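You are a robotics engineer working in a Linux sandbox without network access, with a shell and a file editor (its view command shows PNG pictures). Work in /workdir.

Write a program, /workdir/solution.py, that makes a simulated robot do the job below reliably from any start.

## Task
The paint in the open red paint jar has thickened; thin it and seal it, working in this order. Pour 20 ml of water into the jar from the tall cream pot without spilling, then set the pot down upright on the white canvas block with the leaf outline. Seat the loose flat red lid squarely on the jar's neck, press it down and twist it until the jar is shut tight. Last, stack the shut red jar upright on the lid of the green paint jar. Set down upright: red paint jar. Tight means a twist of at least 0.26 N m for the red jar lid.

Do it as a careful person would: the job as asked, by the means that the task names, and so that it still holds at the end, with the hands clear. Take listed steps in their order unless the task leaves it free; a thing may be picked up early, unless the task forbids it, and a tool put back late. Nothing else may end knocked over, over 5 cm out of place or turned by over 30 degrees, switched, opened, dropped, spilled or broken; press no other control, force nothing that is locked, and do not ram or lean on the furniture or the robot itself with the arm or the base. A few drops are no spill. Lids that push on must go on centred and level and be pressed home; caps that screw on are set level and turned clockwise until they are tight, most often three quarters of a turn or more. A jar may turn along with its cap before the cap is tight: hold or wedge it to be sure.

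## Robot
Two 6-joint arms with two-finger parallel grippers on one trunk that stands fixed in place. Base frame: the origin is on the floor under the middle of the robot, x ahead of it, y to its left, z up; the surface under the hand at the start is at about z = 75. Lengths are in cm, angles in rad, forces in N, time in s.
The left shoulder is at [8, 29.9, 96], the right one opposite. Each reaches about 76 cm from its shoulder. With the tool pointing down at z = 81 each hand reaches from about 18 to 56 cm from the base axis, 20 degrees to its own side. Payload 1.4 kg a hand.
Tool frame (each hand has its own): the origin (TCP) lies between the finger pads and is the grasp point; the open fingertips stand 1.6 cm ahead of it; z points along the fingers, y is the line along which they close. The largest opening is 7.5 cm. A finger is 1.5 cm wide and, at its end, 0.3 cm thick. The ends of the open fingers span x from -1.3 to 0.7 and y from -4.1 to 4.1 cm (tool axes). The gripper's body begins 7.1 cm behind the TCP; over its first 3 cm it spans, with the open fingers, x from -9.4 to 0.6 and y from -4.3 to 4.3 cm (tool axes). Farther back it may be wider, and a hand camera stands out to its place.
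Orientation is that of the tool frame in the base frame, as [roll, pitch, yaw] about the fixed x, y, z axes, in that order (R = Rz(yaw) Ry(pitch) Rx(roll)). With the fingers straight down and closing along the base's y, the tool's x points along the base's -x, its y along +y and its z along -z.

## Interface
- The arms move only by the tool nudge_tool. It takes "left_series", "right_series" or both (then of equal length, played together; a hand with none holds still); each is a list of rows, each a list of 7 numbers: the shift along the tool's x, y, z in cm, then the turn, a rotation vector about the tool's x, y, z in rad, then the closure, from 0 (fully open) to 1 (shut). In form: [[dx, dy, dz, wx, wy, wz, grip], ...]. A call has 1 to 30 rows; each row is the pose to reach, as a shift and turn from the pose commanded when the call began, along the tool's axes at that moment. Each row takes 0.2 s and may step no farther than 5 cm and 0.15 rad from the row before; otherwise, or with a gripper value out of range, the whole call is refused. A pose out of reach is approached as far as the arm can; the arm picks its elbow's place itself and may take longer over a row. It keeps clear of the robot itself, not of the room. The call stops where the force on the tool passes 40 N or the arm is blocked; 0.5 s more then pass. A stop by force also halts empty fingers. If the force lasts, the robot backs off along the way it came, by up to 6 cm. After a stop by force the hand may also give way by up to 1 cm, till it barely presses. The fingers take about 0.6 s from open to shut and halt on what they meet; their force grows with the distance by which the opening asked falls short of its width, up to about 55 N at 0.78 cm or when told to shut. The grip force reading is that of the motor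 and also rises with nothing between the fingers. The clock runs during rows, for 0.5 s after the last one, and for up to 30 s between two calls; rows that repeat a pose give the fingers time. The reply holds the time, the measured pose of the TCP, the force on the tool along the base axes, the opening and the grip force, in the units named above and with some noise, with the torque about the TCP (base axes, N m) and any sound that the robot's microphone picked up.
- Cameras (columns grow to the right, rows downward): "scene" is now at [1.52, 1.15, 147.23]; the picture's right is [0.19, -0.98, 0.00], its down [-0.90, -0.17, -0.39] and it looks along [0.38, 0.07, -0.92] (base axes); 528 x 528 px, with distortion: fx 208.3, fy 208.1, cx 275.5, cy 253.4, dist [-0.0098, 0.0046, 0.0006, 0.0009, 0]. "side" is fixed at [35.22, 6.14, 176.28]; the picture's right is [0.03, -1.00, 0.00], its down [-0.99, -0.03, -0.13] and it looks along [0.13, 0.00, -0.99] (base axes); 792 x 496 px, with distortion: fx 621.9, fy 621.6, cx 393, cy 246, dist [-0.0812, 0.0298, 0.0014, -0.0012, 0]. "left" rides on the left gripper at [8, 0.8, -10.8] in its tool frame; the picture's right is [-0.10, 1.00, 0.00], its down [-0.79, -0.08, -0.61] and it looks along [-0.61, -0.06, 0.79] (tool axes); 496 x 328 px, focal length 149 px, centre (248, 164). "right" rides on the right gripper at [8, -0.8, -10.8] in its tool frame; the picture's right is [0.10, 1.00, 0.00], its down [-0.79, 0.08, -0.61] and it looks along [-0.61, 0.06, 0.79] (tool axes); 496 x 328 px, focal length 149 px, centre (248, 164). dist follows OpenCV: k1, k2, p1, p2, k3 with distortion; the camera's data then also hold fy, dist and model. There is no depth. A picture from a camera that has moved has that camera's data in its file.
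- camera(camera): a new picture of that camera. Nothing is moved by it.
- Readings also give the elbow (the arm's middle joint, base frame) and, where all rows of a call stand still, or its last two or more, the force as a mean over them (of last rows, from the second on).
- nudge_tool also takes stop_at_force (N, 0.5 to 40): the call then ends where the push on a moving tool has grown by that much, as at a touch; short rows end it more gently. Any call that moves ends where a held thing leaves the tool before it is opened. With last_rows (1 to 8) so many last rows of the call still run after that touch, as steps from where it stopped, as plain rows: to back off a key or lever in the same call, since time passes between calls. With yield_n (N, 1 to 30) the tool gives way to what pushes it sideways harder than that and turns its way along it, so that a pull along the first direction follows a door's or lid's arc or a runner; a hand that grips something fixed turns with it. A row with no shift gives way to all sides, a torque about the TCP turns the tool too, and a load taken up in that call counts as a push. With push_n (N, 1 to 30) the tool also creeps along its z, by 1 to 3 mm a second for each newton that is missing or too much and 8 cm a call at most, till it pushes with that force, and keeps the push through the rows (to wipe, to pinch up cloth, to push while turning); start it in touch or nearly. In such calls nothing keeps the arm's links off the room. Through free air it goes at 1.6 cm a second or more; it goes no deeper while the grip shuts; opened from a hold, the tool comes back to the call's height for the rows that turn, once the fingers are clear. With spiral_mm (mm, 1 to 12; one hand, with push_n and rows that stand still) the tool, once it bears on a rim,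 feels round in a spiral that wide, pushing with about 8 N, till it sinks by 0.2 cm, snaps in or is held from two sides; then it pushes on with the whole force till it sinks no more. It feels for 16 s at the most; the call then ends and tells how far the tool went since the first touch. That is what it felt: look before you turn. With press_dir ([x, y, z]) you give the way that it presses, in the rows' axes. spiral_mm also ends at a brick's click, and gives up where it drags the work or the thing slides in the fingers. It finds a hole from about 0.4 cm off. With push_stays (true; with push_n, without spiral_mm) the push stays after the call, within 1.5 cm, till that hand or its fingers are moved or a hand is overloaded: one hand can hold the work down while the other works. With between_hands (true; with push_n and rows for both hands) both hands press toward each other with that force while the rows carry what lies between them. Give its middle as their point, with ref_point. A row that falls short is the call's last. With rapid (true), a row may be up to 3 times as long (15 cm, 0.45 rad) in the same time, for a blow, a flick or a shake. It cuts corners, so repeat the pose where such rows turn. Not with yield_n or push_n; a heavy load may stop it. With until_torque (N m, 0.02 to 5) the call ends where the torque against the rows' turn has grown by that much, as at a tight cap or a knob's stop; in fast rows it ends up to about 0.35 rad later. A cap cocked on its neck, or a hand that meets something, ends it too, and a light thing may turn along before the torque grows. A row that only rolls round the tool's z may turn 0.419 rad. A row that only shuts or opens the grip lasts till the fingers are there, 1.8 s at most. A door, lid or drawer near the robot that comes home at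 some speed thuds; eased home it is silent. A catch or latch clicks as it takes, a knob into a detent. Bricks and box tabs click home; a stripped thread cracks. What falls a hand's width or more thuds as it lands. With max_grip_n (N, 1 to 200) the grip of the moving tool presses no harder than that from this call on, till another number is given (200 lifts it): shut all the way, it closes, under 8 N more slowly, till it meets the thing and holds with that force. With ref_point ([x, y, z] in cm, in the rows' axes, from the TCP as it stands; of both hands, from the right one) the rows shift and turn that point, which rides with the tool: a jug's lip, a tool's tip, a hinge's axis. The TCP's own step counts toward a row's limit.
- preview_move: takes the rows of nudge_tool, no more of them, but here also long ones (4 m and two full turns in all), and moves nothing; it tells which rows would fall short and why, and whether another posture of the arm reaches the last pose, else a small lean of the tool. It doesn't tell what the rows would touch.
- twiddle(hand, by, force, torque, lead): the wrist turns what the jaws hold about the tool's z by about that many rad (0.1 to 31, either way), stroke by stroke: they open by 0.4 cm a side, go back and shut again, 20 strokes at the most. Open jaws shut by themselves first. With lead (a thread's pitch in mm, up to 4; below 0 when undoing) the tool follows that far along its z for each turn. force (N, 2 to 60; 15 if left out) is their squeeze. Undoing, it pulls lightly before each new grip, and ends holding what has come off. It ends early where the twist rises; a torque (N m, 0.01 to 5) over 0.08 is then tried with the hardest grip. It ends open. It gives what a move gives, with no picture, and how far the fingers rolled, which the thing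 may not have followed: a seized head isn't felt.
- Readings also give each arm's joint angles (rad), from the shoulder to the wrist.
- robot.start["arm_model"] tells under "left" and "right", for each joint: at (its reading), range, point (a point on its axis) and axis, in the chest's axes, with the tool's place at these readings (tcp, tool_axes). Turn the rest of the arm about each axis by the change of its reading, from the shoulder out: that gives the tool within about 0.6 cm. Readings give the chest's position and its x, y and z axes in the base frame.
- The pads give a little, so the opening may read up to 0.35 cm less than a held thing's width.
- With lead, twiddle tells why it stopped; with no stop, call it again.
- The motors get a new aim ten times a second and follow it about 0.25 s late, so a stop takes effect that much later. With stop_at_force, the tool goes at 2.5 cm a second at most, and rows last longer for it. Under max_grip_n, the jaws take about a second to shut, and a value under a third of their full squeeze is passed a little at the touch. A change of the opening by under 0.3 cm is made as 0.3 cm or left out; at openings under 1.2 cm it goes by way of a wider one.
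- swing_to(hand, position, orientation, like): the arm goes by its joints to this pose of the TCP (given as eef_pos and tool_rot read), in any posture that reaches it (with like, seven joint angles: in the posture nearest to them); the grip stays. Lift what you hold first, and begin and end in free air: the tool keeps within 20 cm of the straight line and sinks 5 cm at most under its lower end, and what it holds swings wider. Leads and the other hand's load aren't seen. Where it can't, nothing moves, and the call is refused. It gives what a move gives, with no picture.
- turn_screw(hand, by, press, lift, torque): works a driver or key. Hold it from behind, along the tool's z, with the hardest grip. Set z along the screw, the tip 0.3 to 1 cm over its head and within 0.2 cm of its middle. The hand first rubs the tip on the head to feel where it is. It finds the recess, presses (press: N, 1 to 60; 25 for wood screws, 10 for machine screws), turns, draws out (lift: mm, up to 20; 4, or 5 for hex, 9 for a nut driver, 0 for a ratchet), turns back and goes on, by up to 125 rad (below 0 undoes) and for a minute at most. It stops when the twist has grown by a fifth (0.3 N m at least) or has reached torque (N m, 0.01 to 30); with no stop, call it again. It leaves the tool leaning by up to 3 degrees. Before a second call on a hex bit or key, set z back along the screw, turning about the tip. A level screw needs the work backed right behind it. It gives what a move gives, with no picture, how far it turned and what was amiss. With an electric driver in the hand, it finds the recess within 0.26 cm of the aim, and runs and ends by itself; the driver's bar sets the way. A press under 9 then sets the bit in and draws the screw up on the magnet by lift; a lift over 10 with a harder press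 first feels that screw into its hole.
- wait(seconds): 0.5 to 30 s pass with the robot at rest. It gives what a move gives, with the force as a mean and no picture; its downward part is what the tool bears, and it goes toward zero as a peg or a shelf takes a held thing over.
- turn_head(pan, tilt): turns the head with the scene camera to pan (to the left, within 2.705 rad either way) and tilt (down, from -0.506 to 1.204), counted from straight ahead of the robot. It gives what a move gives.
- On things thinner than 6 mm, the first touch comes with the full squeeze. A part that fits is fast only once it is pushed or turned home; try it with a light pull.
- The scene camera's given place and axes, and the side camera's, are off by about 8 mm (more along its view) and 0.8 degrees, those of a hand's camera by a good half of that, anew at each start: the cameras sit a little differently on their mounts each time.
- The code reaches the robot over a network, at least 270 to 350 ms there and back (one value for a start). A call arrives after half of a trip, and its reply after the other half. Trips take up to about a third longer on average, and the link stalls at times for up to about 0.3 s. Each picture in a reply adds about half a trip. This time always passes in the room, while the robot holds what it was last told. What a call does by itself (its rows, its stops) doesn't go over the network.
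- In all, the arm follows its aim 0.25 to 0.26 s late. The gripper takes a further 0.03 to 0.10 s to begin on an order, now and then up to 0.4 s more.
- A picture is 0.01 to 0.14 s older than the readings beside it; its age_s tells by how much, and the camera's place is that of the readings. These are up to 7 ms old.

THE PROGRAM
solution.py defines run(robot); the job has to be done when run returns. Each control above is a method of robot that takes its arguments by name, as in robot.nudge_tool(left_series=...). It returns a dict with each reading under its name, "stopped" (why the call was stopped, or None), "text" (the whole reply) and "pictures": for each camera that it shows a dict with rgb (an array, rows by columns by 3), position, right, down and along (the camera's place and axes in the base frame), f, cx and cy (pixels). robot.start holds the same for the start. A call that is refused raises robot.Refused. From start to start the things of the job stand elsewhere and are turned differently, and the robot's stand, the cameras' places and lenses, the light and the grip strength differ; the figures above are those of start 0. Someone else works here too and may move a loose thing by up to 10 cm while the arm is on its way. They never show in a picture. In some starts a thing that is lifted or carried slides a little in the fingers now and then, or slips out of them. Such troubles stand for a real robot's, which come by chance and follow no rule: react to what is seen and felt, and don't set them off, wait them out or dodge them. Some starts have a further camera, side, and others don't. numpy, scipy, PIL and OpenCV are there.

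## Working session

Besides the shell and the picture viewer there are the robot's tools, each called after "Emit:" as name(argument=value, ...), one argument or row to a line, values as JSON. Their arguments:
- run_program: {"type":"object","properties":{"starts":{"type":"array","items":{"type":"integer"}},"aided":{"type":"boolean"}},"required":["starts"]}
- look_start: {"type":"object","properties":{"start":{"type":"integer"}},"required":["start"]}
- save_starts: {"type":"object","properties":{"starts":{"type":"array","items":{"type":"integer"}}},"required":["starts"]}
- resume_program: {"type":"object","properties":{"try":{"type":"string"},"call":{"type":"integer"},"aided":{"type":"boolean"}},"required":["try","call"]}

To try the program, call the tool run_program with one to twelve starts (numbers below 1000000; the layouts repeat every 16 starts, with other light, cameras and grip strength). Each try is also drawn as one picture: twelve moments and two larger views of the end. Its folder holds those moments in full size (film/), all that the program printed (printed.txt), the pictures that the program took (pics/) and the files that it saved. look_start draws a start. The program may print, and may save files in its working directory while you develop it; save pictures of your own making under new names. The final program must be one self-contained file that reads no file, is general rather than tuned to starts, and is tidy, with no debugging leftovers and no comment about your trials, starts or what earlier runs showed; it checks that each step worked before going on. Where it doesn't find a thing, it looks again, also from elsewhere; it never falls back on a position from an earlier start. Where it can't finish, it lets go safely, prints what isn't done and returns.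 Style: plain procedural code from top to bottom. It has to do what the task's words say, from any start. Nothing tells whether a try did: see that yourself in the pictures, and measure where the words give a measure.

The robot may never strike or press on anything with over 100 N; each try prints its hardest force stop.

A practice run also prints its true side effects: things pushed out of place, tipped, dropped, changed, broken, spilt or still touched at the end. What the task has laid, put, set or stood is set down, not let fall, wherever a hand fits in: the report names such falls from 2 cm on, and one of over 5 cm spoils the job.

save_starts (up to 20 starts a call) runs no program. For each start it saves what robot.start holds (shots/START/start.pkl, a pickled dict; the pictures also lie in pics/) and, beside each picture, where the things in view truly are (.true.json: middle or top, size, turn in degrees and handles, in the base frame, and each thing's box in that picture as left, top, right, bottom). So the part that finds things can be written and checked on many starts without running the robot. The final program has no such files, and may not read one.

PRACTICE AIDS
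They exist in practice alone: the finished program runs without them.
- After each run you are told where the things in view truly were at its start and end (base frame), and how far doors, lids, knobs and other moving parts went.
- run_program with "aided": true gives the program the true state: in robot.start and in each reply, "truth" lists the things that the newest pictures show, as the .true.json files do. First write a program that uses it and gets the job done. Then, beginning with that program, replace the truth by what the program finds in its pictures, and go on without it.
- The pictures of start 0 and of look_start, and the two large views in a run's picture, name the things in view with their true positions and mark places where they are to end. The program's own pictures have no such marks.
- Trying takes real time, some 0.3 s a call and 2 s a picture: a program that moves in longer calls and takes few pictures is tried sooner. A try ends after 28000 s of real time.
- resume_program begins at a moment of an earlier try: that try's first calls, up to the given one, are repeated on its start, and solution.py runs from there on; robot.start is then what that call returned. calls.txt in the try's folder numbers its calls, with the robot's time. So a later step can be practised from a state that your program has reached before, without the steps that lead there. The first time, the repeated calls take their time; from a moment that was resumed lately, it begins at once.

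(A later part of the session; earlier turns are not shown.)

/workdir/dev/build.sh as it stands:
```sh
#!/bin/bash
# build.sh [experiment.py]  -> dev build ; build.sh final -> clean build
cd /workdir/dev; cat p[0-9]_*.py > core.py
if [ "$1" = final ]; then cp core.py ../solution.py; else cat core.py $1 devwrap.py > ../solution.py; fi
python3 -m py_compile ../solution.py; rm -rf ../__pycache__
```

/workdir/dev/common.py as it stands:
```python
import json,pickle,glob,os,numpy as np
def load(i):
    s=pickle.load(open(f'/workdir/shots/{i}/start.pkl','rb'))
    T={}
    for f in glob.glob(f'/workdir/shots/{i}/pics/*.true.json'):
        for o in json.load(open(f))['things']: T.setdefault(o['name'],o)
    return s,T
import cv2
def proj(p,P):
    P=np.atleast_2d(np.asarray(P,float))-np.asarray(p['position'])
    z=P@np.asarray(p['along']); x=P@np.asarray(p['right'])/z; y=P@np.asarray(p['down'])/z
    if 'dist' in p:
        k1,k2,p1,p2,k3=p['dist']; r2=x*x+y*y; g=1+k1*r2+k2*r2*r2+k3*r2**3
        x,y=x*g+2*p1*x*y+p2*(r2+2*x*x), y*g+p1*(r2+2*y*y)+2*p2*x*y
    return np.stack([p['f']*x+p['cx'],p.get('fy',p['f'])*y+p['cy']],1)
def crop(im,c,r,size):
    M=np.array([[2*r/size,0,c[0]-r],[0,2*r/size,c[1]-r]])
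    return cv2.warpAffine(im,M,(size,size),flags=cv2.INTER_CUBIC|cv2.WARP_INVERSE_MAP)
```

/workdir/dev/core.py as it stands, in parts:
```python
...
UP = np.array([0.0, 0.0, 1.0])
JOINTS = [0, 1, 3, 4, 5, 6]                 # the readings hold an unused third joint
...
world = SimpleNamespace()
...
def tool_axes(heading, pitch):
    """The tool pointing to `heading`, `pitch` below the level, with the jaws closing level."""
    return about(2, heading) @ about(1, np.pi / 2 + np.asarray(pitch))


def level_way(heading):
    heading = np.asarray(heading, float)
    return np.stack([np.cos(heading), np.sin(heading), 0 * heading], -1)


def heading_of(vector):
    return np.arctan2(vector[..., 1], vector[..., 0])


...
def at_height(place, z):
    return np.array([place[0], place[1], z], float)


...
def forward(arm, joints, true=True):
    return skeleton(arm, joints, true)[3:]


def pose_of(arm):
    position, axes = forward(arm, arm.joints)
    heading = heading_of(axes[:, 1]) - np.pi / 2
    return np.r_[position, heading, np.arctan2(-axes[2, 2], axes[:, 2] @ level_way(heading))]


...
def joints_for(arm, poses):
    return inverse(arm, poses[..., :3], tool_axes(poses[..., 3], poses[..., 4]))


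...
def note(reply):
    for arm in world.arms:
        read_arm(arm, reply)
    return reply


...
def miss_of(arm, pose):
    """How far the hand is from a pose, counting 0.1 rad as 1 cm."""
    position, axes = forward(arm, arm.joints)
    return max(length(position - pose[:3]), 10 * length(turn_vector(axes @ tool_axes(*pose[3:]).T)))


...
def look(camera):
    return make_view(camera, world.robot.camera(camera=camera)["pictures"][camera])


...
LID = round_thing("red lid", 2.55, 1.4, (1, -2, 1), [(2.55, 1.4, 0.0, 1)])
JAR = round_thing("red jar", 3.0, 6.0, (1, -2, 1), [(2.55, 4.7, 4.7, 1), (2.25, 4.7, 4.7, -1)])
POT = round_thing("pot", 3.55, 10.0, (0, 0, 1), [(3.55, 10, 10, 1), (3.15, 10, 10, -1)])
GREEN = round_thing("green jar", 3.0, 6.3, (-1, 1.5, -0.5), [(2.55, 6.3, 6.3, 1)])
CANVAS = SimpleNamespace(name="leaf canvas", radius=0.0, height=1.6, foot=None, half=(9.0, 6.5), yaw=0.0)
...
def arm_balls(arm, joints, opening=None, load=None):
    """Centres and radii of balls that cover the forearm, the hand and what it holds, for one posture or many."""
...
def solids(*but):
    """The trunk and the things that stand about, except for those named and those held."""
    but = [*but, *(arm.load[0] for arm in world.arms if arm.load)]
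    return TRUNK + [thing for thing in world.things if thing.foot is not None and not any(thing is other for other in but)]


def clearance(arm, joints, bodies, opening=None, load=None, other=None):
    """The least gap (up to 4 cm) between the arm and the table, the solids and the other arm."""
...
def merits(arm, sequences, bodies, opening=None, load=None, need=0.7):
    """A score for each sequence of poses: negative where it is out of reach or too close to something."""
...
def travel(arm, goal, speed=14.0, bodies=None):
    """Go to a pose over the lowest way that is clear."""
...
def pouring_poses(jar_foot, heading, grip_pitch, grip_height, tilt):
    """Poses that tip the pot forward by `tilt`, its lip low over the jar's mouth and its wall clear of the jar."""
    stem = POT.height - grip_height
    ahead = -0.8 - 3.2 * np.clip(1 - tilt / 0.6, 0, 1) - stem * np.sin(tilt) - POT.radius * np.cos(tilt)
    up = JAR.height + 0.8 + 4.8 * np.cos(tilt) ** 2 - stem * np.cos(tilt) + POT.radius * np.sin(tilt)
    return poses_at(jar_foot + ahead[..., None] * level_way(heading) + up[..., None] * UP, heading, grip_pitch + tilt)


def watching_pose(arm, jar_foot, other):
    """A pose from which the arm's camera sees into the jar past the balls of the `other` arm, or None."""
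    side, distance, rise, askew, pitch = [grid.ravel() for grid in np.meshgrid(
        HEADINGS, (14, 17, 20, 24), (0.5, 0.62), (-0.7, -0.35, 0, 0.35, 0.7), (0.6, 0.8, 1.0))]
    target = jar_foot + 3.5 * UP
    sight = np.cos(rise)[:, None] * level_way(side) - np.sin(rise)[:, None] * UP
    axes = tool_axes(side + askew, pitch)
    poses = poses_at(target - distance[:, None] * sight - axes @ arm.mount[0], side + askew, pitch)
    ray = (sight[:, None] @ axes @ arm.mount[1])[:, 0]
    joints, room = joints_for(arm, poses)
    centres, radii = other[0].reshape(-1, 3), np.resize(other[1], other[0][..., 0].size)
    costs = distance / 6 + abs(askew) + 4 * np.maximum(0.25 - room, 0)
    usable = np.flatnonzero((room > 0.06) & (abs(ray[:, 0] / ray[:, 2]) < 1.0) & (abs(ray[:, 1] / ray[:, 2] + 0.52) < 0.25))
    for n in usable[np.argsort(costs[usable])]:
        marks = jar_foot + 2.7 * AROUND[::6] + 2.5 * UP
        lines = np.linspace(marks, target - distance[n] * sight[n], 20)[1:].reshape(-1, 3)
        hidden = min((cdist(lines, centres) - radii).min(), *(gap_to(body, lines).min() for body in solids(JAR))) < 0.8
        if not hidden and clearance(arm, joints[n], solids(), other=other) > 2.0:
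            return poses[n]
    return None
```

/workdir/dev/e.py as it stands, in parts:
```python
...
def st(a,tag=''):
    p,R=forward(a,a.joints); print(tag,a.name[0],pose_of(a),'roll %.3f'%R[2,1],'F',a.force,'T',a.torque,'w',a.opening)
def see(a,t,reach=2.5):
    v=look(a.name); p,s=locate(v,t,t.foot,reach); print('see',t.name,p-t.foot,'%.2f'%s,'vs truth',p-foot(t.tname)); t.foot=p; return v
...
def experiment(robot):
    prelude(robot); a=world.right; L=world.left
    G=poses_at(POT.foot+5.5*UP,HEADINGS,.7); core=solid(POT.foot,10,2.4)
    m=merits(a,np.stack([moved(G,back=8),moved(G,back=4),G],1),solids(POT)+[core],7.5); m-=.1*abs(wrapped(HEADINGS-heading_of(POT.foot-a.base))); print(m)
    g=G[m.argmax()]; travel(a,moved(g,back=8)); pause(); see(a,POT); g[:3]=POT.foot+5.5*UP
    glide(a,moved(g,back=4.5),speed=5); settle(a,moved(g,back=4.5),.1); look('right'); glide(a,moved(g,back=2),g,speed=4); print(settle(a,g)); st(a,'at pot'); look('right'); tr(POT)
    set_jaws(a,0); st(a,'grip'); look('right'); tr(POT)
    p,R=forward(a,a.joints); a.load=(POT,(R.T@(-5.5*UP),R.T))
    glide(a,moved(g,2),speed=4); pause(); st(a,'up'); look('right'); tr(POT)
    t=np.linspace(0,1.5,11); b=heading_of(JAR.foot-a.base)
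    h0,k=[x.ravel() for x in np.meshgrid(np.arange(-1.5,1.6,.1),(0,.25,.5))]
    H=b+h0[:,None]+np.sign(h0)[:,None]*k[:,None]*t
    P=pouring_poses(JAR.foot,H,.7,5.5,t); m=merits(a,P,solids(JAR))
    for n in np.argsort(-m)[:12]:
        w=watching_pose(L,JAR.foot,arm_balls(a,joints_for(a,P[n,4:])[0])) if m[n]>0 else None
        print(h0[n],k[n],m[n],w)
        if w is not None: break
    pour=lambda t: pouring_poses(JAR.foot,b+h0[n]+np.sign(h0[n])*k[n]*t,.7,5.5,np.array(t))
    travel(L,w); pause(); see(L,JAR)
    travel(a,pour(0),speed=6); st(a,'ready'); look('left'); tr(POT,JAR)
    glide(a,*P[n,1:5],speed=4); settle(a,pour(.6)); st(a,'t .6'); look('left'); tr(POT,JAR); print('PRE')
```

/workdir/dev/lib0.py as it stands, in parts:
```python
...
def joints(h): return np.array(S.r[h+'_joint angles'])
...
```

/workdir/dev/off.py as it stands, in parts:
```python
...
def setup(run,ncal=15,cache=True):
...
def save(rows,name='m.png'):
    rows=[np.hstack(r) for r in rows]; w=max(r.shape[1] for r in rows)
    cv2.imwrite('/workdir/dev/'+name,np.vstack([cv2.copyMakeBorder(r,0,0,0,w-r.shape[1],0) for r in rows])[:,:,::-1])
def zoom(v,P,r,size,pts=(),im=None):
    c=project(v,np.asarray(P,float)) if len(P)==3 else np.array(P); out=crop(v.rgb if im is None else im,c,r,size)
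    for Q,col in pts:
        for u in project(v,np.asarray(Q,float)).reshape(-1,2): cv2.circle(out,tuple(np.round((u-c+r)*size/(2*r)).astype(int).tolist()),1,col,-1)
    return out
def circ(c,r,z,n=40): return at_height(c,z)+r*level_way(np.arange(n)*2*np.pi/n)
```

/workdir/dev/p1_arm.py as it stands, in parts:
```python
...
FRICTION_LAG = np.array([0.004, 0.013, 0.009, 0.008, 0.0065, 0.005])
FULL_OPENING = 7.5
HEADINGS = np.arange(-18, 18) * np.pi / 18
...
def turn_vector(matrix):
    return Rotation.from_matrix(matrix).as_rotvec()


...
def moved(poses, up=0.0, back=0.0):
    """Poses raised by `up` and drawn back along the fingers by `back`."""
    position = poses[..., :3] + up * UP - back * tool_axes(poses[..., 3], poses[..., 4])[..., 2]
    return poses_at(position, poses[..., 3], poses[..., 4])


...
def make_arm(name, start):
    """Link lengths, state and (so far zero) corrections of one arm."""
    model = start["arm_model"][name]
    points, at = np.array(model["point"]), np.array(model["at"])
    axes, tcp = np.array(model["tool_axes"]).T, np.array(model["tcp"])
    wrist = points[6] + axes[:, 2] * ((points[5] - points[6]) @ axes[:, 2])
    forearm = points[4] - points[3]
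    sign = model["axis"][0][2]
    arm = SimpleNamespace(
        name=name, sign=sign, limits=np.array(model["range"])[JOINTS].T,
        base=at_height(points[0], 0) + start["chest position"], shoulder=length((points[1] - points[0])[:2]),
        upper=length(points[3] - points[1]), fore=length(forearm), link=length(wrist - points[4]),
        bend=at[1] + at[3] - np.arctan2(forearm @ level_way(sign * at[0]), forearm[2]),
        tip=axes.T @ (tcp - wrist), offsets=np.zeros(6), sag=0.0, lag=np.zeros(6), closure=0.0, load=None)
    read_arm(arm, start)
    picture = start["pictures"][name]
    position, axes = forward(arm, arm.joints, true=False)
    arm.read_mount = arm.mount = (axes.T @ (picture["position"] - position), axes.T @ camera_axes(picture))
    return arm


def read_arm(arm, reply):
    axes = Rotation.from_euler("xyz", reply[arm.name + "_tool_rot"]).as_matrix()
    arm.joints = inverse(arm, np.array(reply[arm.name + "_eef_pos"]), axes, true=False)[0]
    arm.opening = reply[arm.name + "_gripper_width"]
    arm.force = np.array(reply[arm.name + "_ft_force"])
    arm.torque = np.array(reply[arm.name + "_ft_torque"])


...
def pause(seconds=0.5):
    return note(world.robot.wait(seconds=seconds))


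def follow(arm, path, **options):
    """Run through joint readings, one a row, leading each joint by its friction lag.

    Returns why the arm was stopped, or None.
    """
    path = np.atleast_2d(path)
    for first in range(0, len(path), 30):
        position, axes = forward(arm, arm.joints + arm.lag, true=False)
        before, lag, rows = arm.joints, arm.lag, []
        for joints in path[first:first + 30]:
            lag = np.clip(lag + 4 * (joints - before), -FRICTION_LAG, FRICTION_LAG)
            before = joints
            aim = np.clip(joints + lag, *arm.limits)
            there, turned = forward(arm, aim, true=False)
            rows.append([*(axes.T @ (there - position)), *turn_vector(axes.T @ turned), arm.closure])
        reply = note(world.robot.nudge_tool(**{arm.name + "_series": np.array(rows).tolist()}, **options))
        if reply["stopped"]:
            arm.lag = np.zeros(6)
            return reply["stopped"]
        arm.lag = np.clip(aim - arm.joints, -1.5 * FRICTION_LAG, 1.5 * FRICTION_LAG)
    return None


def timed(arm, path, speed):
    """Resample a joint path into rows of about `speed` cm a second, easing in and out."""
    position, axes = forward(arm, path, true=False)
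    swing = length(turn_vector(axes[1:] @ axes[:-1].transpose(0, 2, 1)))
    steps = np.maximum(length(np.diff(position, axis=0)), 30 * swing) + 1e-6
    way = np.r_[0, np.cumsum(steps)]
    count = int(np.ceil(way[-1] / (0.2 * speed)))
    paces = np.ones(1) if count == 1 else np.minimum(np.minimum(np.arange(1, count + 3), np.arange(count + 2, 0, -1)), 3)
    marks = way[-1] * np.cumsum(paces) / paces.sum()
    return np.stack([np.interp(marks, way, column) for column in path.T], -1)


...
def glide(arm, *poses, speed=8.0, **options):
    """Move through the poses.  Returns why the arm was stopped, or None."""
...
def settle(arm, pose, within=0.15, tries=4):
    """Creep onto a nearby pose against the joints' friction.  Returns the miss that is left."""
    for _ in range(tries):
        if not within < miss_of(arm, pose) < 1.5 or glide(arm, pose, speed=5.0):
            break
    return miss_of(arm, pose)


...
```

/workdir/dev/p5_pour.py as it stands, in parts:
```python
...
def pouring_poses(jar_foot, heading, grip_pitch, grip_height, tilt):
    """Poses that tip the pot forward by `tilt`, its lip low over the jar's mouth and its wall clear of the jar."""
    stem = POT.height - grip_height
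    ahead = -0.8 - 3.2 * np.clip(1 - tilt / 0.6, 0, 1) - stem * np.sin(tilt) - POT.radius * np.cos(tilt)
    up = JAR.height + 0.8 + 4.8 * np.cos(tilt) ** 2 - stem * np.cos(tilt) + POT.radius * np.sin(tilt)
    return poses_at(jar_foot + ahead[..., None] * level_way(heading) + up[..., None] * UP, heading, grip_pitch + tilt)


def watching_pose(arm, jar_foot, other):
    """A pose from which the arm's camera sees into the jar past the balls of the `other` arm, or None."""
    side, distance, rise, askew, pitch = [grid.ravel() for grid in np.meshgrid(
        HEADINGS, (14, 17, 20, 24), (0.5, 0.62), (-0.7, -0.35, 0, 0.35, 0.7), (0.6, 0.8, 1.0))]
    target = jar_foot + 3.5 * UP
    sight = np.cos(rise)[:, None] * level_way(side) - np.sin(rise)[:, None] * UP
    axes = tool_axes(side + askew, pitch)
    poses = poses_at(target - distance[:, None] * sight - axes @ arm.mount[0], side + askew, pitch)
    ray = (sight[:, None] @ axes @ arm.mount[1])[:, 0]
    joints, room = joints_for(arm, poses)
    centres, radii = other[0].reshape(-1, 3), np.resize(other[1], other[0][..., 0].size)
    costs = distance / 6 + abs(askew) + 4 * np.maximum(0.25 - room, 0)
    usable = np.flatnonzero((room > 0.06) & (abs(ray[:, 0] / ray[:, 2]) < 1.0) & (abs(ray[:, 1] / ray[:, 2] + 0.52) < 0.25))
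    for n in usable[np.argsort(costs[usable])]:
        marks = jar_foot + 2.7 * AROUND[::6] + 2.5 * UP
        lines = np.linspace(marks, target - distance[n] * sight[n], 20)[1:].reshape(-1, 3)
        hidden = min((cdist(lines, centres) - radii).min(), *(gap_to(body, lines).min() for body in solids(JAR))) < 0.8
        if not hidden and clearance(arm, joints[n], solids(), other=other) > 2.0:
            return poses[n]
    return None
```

View /workdir/dev/m.png

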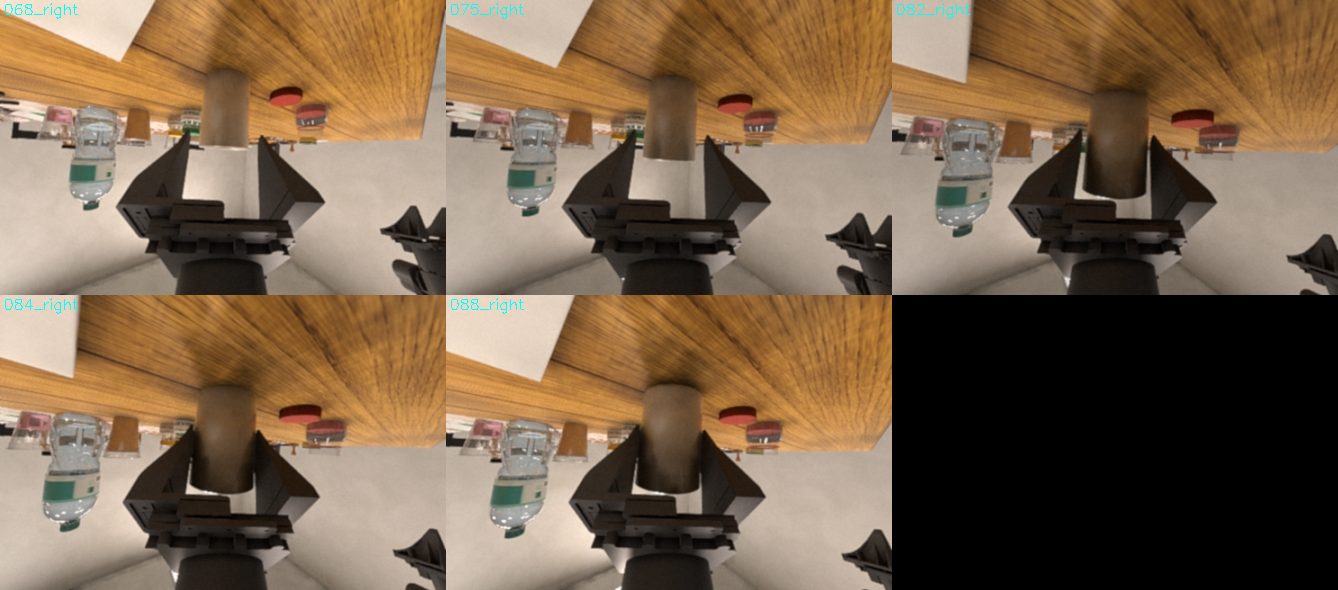

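```bash
cd /workdir/dev; cat > t9.py <<'EOF'
from off import *
import core
D,V,T=setup('012_start13'); a=world.right; L=world.left
for e in D['log'][60:68]:
    r=e['reply']
    if 'right_joint angles' in r: print(e['name'],np.array(r['right_joint angles'])[JOINTS]*100,r['right_ft_force'],r['right_ft_torque'],r.get('right_mean force'))
note(D['log'][66]['reply'])
world.things=[LID,JAR,POT,GREEN,CANVAS]
for t,n in zip(world.things,('red jar lid','red paint jar','brush pot','green paint jar','leaf canvas block')): t.foot=at_height(T[n]['centre'],75)
CANVAS.yaw=np.radians(76)
g=np.array([38,-13.27,82.35,.52,.7]); q=joints_for(a,g)[0]; print('defl',(a.joints-q)*1000)
J=np.array([(forward(a,q+d*1e-4)[0]+2*level_way(.52)-forward(a,q)[0]-2*level_way(.52))[2]/1e-4 for d in np.eye(6)]); print('J',J)
R=tool_axes(0,.7); a.load=(POT,(R.T@(-5.5*UP),R.T)); LID.foot=None
t=np.linspace(0,1.5,11); b=heading_of(JAR.foot-a.base)
h0,k=[x.ravel() for x in np.meshgrid(np.arange(-1.5,1.6,.1),(0,.25,.5))]
H=b+h0[:,None]+np.sign(h0)[:,None]*k[:,None]*t
P=pouring_poses(JAR.foot,H,.7,5.5,t); m=merits(a,P,solids(JAR))
import time
for n in np.argsort(-m)[:8]:
    t0=time.time(); print(h0[n].round(1),k[n],m[n].round(2),watching_pose(L,JAR.foot,arm_balls(a,joints_for(a,P[n,4:])[0])),time.time()-t0)
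EOF
python3 t9.py
```

```text
calibration: 105 pairs of pictures agree within 0.50 px
nudge_tool [ 47.6  25.5 262.7 -67.7 148.2  -4.4] [-0.3, -1.5, 3.7] [0.0, 0.11, 0.02] None
nudge_tool [ 47.6  25.7 263.5 -67.4 147.8  -4.2] [-0.7, -0.2, 1.3] [0.02, 0.01, 0.01] None
nudge_tool [ 47.8  25.7 263.9 -67.9 147.7  -4.4] [-0.5, 0.6, 0.2] [-0.02, -0.02, 0.01] [-0.11, 0.09, 1.14]
nudge_tool [ 47.1  17.1 262.5 -51.  147.1  -4.5] [-0.2, 0.8, -6.1] [0.01, -0.03, -0.02] None
wait [ 47.1  17.1 262.5 -51.  147.1  -4.5] [-0.4, -0.1, -5.7] [0.0, 0.02, -0.03] [-0.5, 0.8, -6.24]
defl [-6.83 10.08  5.91 53.03 -7.44 -5.36]
J [  0.   -34.13 -29.69 -15.53  -0.33   0.  ]
1.1 0.5 2.0 None 1.3720605373382568
0.9 0.5 2.0 None 1.3605029582977295
1.0 0.5 2.0 None 1.3721363544464111
1.2 0.25 1.99 None 1.363588571548462
0.8 0.5 1.81 None 1.3767671585083008
1.3 0.25 1.81 None 1.377044439315796
1.2 0.5 1.69 None 1.376920223236084
1.1 0.25 1.44 None 1.3690037727355957
```

```bash
cd /workdir/dev; cat >> t9.py <<'EOF'
import inspect
src=inspect.getsource(watching_pose).replace("        if not hidden and","        OUT.append((side[n],distance[n],rise[n],askew[n],pitch[n],(cdist(lines, centres) - radii).min(),clearance(arm, joints[n], solids(), other=other)))\n        if not hidden and")
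core.OUT=[]; exec(src,core.__dict__)
n=np.argsort(-m)[3]; print(H[n]); core.watching_pose(L,JAR.foot,arm_balls(a,joints_for(a,P[n,4:])[0])); O=np.array(core.OUT); print(len(O))
for s in np.unique(O[:,0]):
    o=O[O[:,0]==s]; print('%.2f'%s,len(o),o[:,5].max().round(2),o[:,6].max().round(2),o[np.minimum(o[:,5],o[:,6]-1).argmax()])
EOF
sed -i 's/^for n in np.argsort(-m)\[:8\]:/for n in []:/' t9.py; python3 t9.py | tail -n +9
```

```text
1402
-3.14 4 0.48 -7.04 [-3.14 14.    0.62  0.7   0.8   0.03 -7.04]
-2.97 8 1.37 -4.85 [-2.97 14.    0.5   0.7   0.6   1.37 -4.85]
-2.79 13 1.81 -4.23 [-2.79 20.    0.62  0.7   1.    1.19 -4.23]
-2.62 22 2.09 -1.41 [-2.62 24.    0.5   0.7   0.8   2.05 -1.41]
-2.44 29 2.23 -0.69 [-2.44 24.    0.5   0.7   0.8   2.23 -0.69]
-2.27 38 2.41 -0.04 [-2.27 24.    0.5   0.7   0.8   2.38 -0.04]
-2.09 45 2.47 0.48 [-2.09 24.    0.5   0.7   0.8   2.39  0.48]
-1.92 53 2.43 0.94 [-1.92 24.    0.5   0.7   0.6   2.27  0.94]
-1.75 62 1.81 1.28 [-1.75 24.    0.5   0.7   0.6   1.66  1.28]
-1.57 70 1.53 1.1 [-1.57 24.    0.5   0.7   0.6   1.46  1.1 ]
-1.40 75 1.57 0.81 [-1.4  24.    0.5   0.7   0.8   1.53  0.81]
-1.22 76 1.95 0.17 [-1.22 24.    0.5   0.7   0.8   1.77  0.17]
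-1.05 76 2.55 -1.04 [-1.05 24.    0.5   0.7   0.8   2.38 -1.04]
-0.87 76 3.06 -2.24 [-0.87 24.    0.5  -0.7   1.    3.   -2.24]
-0.70 76 3.04 -1.24 [-0.7  24.    0.5  -0.7   1.    2.95 -1.24]
-0.52 76 3.12 -1.13 [-0.52 24.    0.5  -0.7   1.    3.08 -1.13]
-0.35 76 2.76 -1.0 [-0.35 24.    0.5  -0.7   0.8   2.57 -1.  ]
-0.17 76 2.09 -1.6 [-0.17 24.    0.5  -0.7   0.8   1.87 -1.6 ]
0.00 76 1.64 -3.25 [ 0.   24.    0.5  -0.7   0.8   1.6  -3.25]
0.17 73 1.51 -3.44 [ 0.17 24.    0.5  -0.35  0.6   1.45 -3.44]
0.35 64 1.7 -5.27 [ 0.35 24.    0.5  -0.35  0.6   1.57 -5.27]
0.52 55 2.25 -6.71 [ 0.52 14.    0.5  -0.7   0.8   2.25 -6.71]
0.70 48 2.54 -5.99 [ 0.7  14.    0.5  -0.7   0.8   2.54 -5.99]
0.87 40 2.42 -6.6 [ 0.87 14.    0.5  -0.7   0.8   2.42 -6.6 ]
1.05 32 1.91 -6.71 [ 1.05 17.    0.5  -0.35  0.8   1.82 -6.71]
1.22 24 1.27 -6.08 [ 1.22 24.    0.62 -0.35  1.    0.68 -6.08]
1.40 18 0.47 -7.23 [ 1.4  24.    0.5  -0.7   1.    0.29 -7.23]
1.57 10 -0.08 -7.1 [ 1.57 17.    0.62 -0.7   1.   -0.12 -7.1 ]
1.75 7 -0.08 -7.43 [ 1.75 14.    0.5  -0.7   0.8  -0.16 -7.43]
1.92 4 -0.09 -8.15 [ 1.92 14.    0.62 -0.7   1.   -0.15 -8.15]
```

```bash
cd /workdir/dev; python3 - <<'EOF'
s=open('p5_pour.py').read()
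s=s.replace("JAR.height + 0.8 + 4.8 * np.cos(tilt) ** 2","JAR.height + 1.1 + 6 * np.cos(tilt) ** 3")
s=s.replace("HEADINGS, (14, 17, 20, 24), (0.5, 0.62), (-0.7, -0.35, 0, 0.35, 0.7), (0.6, 0.8, 1.0))]","HEADINGS, (18, 21, 24, 27, 30), (0.45, 0.6), (-0.9, -0.7, 0.7, 0.9), (0.6, 0.8, 1.0))]")
s=s.replace("costs = distance / 6 + abs(askew) + 4 * np.maximum(0.25 - room, 0)","costs = distance * ray[:, 2] + 20 * np.maximum(0.25 - room, 0)")
s=s.replace("< 1.0) & (abs(ray[:, 1] / ray[:, 2] + 0.52) < 0.25)","< 1.3) & (abs(ray[:, 1] / ray[:, 2] + 0.5) < 0.3)")
s=s.replace("other=other) > 2.0","other=other) > 1.5")
open('p5_pour.py','w').write(s)

s=open('p1_arm.py').read()
a=s.index('def follow('); b=s.index('def timed(')
s=s[:a]+'''def droop(arm, joints):
    """How far the joints must be aimed beyond a posture to bear the weight in the hand."""
    heights = forward(arm, joints + np.r_[np.zeros((1, 6)), 1e-4 * np.eye(6)])[0][:, 2]
    return arm.weight * (heights[1:] - heights[0]) / 1e-4 / STIFFNESS


def follow(arm, path, **options):
    """Run through joint readings, one a row, leading each joint by its friction lag and its droop.

    Returns why the arm was stopped, or None.
    """
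    path = np.atleast_2d(path)
    for first in range(0, len(path), 30):
        position, axes = forward(arm, arm.aim, true=False)
        before, rows = arm.joints, []
        strain = arm.aim - arm.joints - arm.droop
        lag = np.clip(strain, -FRICTION_LAG, FRICTION_LAG)
        strain = np.clip(strain - lag, -400 / STIFFNESS * 0.3, 400 / STIFFNESS * 0.3)
        for joints in path[first:first + 30]:
            lag = np.clip(lag + 4 * (joints - before), -FRICTION_LAG, FRICTION_LAG)
            before = joints
            arm.droop = arm.droop + np.clip(droop(arm, joints) - arm.droop, -0.02, 0.02)
            arm.aim = np.clip(joints + lag + strain + arm.droop, *arm.limits)
            there, turned = forward(arm, arm.aim, true=False)
            rows.append([*(axes.T @ (there - position)), *turn_vector(axes.T @ turned), arm.closure])
        reply = note(world.robot.nudge_tool(**{arm.name + "_series": np.array(rows).tolist()}, **options))
        if reply["stopped"] or "push_n" in options:
            arm.aim = arm.joints + arm.droop
        if reply["stopped"]:
            return reply["stopped"]
    return None


'''+s[b:]
s=s.replace("sag=0.0, lag=np.zeros(6), closure=0.0, load=None)","sag=0.0, droop=np.zeros(6), weight=0.0, closure=0.0, load=None)")
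s=s.replace("    read_arm(arm, start)\n","    read_arm(arm, start)\n    arm.aim = arm.joints\n")
s=s.replace("FULL_OPENING = 7.5","STIFFNESS = np.array([8000, 8000, 8000, 1000, 1000, 1000])      # N cm per rad\nFULL_OPENING = 7.5")
open('p1_arm.py','w').write(s)
s=open('e7.py').read()
s=s.replace("travel(a,moved(g,back=8)); pause(); see(a,POT); g[:3]=POT.foot+5.5*UP","k=moved(g,8,8); k[4]=.9; travel(a,k); pause(); see(a,POT); g[:3]=POT.foot+5.5*UP; glide(a,moved(g,back=8))")
s=s.replace("    glide(a,moved(g,2),speed=4); pause(); st(a,'up');","    a.weight=3; glide(a,moved(g,3),speed=4); st(a,'up'); print(a.aim-a.joints,a.droop); settle(a,moved(g,3)); pause(); st(a,'up'); print((a.aim-a.joints)*100,a.droop*100);")
s=s.replace("print(m)","")
open('e7.py','w').write(s)
EOF
cat x0.py e7.py > e.py; ./build.sh e.py;  python3 t9.py | tail -n +9 | awk '$4>0.5'
```

```text
-2.09 10 2.82 0.51 [-2.09 21.    0.45  0.9   0.6   2.8   0.51]
-1.92 11 2.92 3.6 [-1.92 24.    0.45  0.9   0.6   2.88  3.6 ]
-1.75 10 2.96 1.15 [-1.75 21.    0.45  0.9   0.6   2.92  1.15]
-1.57 10 2.49 1.14 [-1.57 21.    0.45  0.9   0.6   2.45  1.14]
-1.40 16 2.21 1.3 [-1.4  21.    0.45  0.9   0.6   2.21  1.3 ]
-1.22 20 2.26 1.28 [-1.22 21.    0.45  0.9   0.6   2.25  1.28]
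-1.05 20 2.61 1.0 [-1.05 21.    0.45  0.9   0.6   2.56  1.  ]
```

Emit:
resume_program(
  try="008_start13",
  call=48,
  aided=true,
)

```text
start 13: the program ran to its end; ended at 158 s after 32 calls; force stops 0; side effects: brush pot is still touched; picture: runs/013_start13/film.png
truly, at the start (base frame, cm): brush pot middle [40.4, -11.2, 80.0], turned -41.0 degrees; red paint jar middle [37.1, 8.5, 78.0], turned -173.0 degrees; leaf canvas block middle [34.2, -31.2, 75.8], turned 76.0 degrees; green paint jar middle [58.0, -9.3, 78.0], turned -45.0 degrees; red jar lid middle [37.0, -1.3, 75.7], turned 180.0 degrees; green jar lid middle [58.0, -9.3, 80.6], turned -45.0 degrees
truly, at the end (base frame, cm): brush pot middle [41.8, 3.6, 83.5], turned 54.0 degrees; red paint jar middle [37.1, 8.5, 78.0], turned -173.0 degrees; leaf canvas block middle [34.2, -31.2, 75.8], turned 76.0 degrees; green paint jar middle [58.0, -9.3, 78.0], turned -45.0 degrees; red jar lid middle [37.0, -1.3, 75.7], turned 180.0 degrees; green jar lid middle [58.0, -9.3, 80.6], turned -45.0 degrees; yellow jar lid middle [68.0, -10.5, 80.6], turned -36.0 degrees; yellow paint jar middle [68.0, -10.5, 78.0], turned -36.0 degrees; flower canvas block middle [84.0, 23.0, 75.8], turned -87.0 degrees; juice cup middle [68.6, -21.0, 79.9], turned 180.0 degrees; blue round brush middle [77.5, 42.0, 75.5], turned -175.0 degrees; red round brush middle [77.3, 46.1, 75.5], turned -175.0 degrees; sponge middle [58.0, 57.0, 76.6]; black round brush middle [77.1, 50.2, 75.5], turned -175.0 degrees
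#48 calibration: 105 pairs of pictures agree within 0.50 px
#51 see pot [0.36 0.26 0.  ] 0.78 vs truth [-0.22 -0.74  0.  ]
#61 0.08834097061696082
#61 at pot r [ 40.12 -11.89  80.55   0.52   0.69] roll 0.005 F [-2.  -1.   0.6] T [-0.01 -0.15 -0.09] w 7.51
#62     pot [40.4, -11.2, 80.0] y-41 t0 
#63 grip r [ 40.1  -11.86  80.56   0.52   0.69] roll 0.005 F [0.6 0.2 1.6] T [-0.05  0.12  0.01] w 6.84
#64     pot [40.4, -11.2, 80.0] y-41 t0 
#65 up r [ 40.08 -12.07  83.62   0.52   0.7 ] roll 0.001 F [ 0.   0.7 -6.1] T [ 0.07 -0.08  0.  ] w 6.84
#65 [-0.   -0.02 -0.03 -0.02  0.   -0.01] [ 0.   -0.01 -0.01 -0.05 -0.    0.  ]
#67 up r [ 40.09 -11.87  83.59   0.53   0.7 ] roll -0.000 F [-2.4 -2.9 -0.9] T [0.04 0.02 0.  ] w 6.84
#67 [ 0.11  0.39 -3.23 -2.5   0.26 -0.85] [ 0.   -1.38 -1.18 -4.66 -0.1   0.  ]
#68     pot [40.3, -11.3, 83.0] y-41 t1 
#68 1.2000000000000024 0.25 1.5614654884101982 [50.72 16.19 89.27 -1.02  0.6 ]
#71 see red jar [0.26 0.46 0.  ] 0.40 vs truth [ 0.14 -0.44  0.  ]
#73 ready r [40.46  1.6  83.39 -4.19  0.69] roll 0.005 F [-1.4 -1.2 -1.3] T [-0.03  0.03  0.02] w 6.84
#74     pot [41.1, 2.0, 82.9] y49 t0  red jar [37.1, 8.5, 78.0] y-173 t0 
#79 t .6 r [41.03  3.34 83.7  -4.05  1.3 ] roll -0.001 F [ 2.3  1.5 -2.1] T [0.04 0.   0.04] w 6.84
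#80     pot [41.8, 3.6, 83.5] y54 t35  red jar [37.1, 8.5, 78.0] y-173 t0 
#80 PRE
#80 cpu 13
```

```bash
cd /workdir/dev; cat >> e7.py <<'EOF'
    for t in np.r_[np.arange(.7,1.11,.1),np.arange(1.14,1.5,.03)]:
        glide(a,pour(t),speed=3); pause(1.5); look('left'); o=robot.truth['brush pot']; print('%.2f %.3f'%(t,pose_of(a)[4]-.7),o['tilt'],'%.2f'%miss_of(a,pour(t)))
EOF
sed -i "s/REPLAY=.*/REPLAY=('013_start13',80)/" e7.py; cat x0.py e7.py > e.py; ./build.sh e.py
```

```text
(no output)
```

Emit:
resume_program(
  try="013_start13",
  call=80,
  aided=true,
)

```text
start 13: the program ran to its end; ended at 253 s after 54 calls; force stops 0; side effects: brush pot tipped; spilled 5 ml or g; brush pot is still touched; something was spilt; picture: runs/014_start13/film.png
truly, at the start (base frame, cm): brush pot middle [40.4, -11.2, 80.0], turned -41.0 degrees; red paint jar middle [37.1, 8.5, 78.0], turned -173.0 degrees; leaf canvas block middle [34.2, -31.2, 75.8], turned 76.0 degrees; green paint jar middle [58.0, -9.3, 78.0], turned -45.0 degrees; red jar lid middle [37.0, -1.3, 75.7], turned 180.0 degrees; green jar lid middle [58.0, -9.3, 80.6], turned -45.0 degrees
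truly, at the end (base frame, cm): brush pot middle [42.3, 5.3, 85.8], turned 54.0 degrees; red paint jar middle [37.1, 8.5, 78.0], turned -173.0 degrees; leaf canvas block middle [34.2, -31.2, 75.8], turned 76.0 degrees; green paint jar middle [58.0, -9.3, 78.0], turned -45.0 degrees; red jar lid middle [37.0, -1.3, 75.7], turned 180.0 degrees; green jar lid middle [58.0, -9.3, 80.6], turned -45.0 degrees; yellow jar lid middle [68.0, -10.5, 80.6], turned -36.0 degrees; yellow paint jar middle [68.0, -10.5, 78.0], turned -36.0 degrees; flower canvas block middle [84.0, 23.0, 75.8], turned -87.0 degrees; juice cup middle [68.6, -21.0, 79.9], turned 180.0 degrees; blue round brush middle [77.5, 42.0, 75.5], turned -175.0 degrees; red round brush middle [77.3, 46.1, 75.5], turned -175.0 degrees; sponge middle [58.0, 57.0, 76.6]; black round brush middle [77.1, 50.2, 75.5], turned -175.0 degrees
#80     pot [41.8, 3.6, 83.5] y54 t35  red jar [37.1, 8.5, 78.0] y-173 t0 
#80 PRE
#83 0.70 0.691 40 0.49
#86 0.80 0.798 46 0.30
#89 0.90 0.901 52 0.33
#92 1.00 1.005 57 0.36
#95 1.10 1.097 63 0.39
#98 1.14 1.135 65 0.41
#101 1.17 1.174 67 0.47
#104 1.20 1.203 69 0.27
#107 1.23 1.233 70 0.50
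#110 1.26 1.257 72 0.31
#113 1.29 1.287 73 0.38
#116 1.32 1.320 75 0.31
#119 1.35 1.360 78 0.48
#122 1.38 1.375 78 0.26
#125 1.41 1.408 80 0.30
#128 1.44 1.445 82 0.80
#131 1.47 1.472 84 0.47
#134 1.50 1.501 86 0.22
#134 cpu 13
```

```bash
cd /workdir/dev; cat > t10.py <<'EOF'
from off import *
import sys
D,V,T=setup(sys.argv[1]); vs=[v for v in V if v.camera=='left' and v.call>=int(sys.argv[2])]
c=at_height(T['red paint jar']['centre'],79)+[0,-.5,0]
ims=[zoom(v,c,55,230) for v in vs]
for im,v in zip(ims,vs): cv2.putText(im,str(v.call),(2,14),0,.5,(0,255,255))
ims=[np.ascontiguousarray(i) for i in ims]
save([ims[k:k+6] for k in range(0,len(ims),6)]+[[vs[-1].rgb,vs[len(vs)//2].rgb]])
EOF
python3 t10.py 014_start13 80
```

```text
calibration: 105 pairs of pictures agree within 0.50 px
```

View /workdir/dev/m.png

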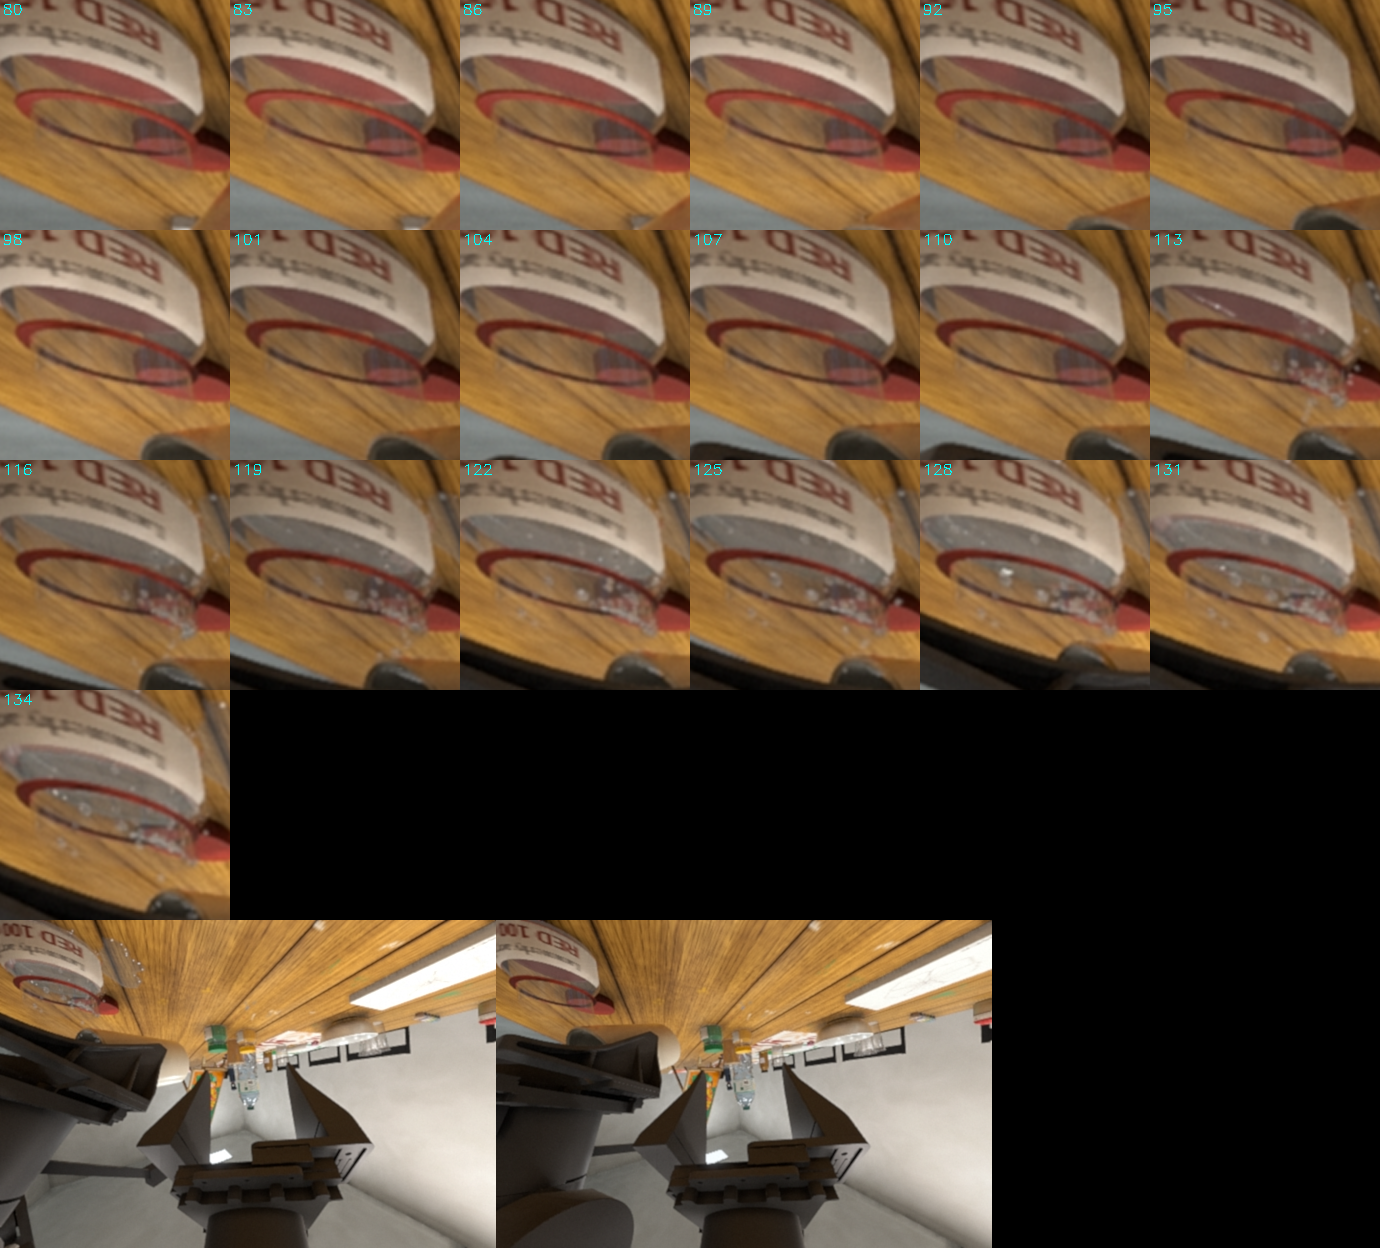

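```bash
cd /workdir/dev; cat > t11.py <<'EOF'
from off import *
D,V,T=setup('014_start13'); a=world.right
c=at_height(T['red paint jar']['centre'],75)+[.14,-.44,0]
ims=[]
for k in(110,113,116,122):
    v=[v for v in V if v.call==k][0]; o=v.truth['brush pot']; print(o)
    note(D['log'][k-2]['reply']); p=pose_of(a); t=p[4]-.7; lip=p[:3]+(4.5*np.sin(t)+3.55*np.cos(t))*level_way(p[3])+UP*(4.5*np.cos(t)-3.55*np.sin(t)); print(p,lip-c)
    im=np.clip(v.rgb*1.5,0,255).astype(np.uint8)
    ims.append(zoom(v,[80,65],75,700,[(circ(c,2.3,81,24),(0,255,255)),(np.linspace(lip,at_height(lip,77),6),(0,255,0))] if k in(110,122) else [],im))
save([ims[:2],ims[2:]])
EOF
python3 t11.py
```

```text
{'name': 'brush pot', 'centre': [42.6, 4.7, 84.4], 'size': [7.2, 7.0, 10.0], 'yaw': 55.0, 'tilt': 72, 'foot_top_z': [78.6, 90.1]}
[41.8   4.18 84.2  -3.88  1.96] [ 0.6  -0.25  7.21]
{'name': 'brush pot', 'centre': [42.3, 4.8, 84.6], 'size': [7.2, 7.0, 10.0], 'yaw': 55.0, 'tilt': 73, 'foot_top_z': [79.0, 90.3]}
[41.51  4.24 84.44 -3.88  1.99] [ 0.33 -0.26  7.29]
{'name': 'brush pot', 'centre': [42.3, 4.8, 84.8], 'size': [7.2, 7.0, 10.0], 'yaw': 55.0, 'tilt': 75, 'foot_top_z': [79.3, 90.4]}
[41.48  4.16 84.62 -3.87  2.02] [ 0.31 -0.43  7.3 ]
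{'name': 'brush pot', 'centre': [42.5, 5.1, 84.9], 'size': [7.2, 7.0, 10.0], 'yaw': 54.0, 'tilt': 78, 'foot_top_z': [79.5, 90.2]}
[41.75  4.41 84.64 -3.85  2.08] [ 0.65 -0.31  7.03]
```

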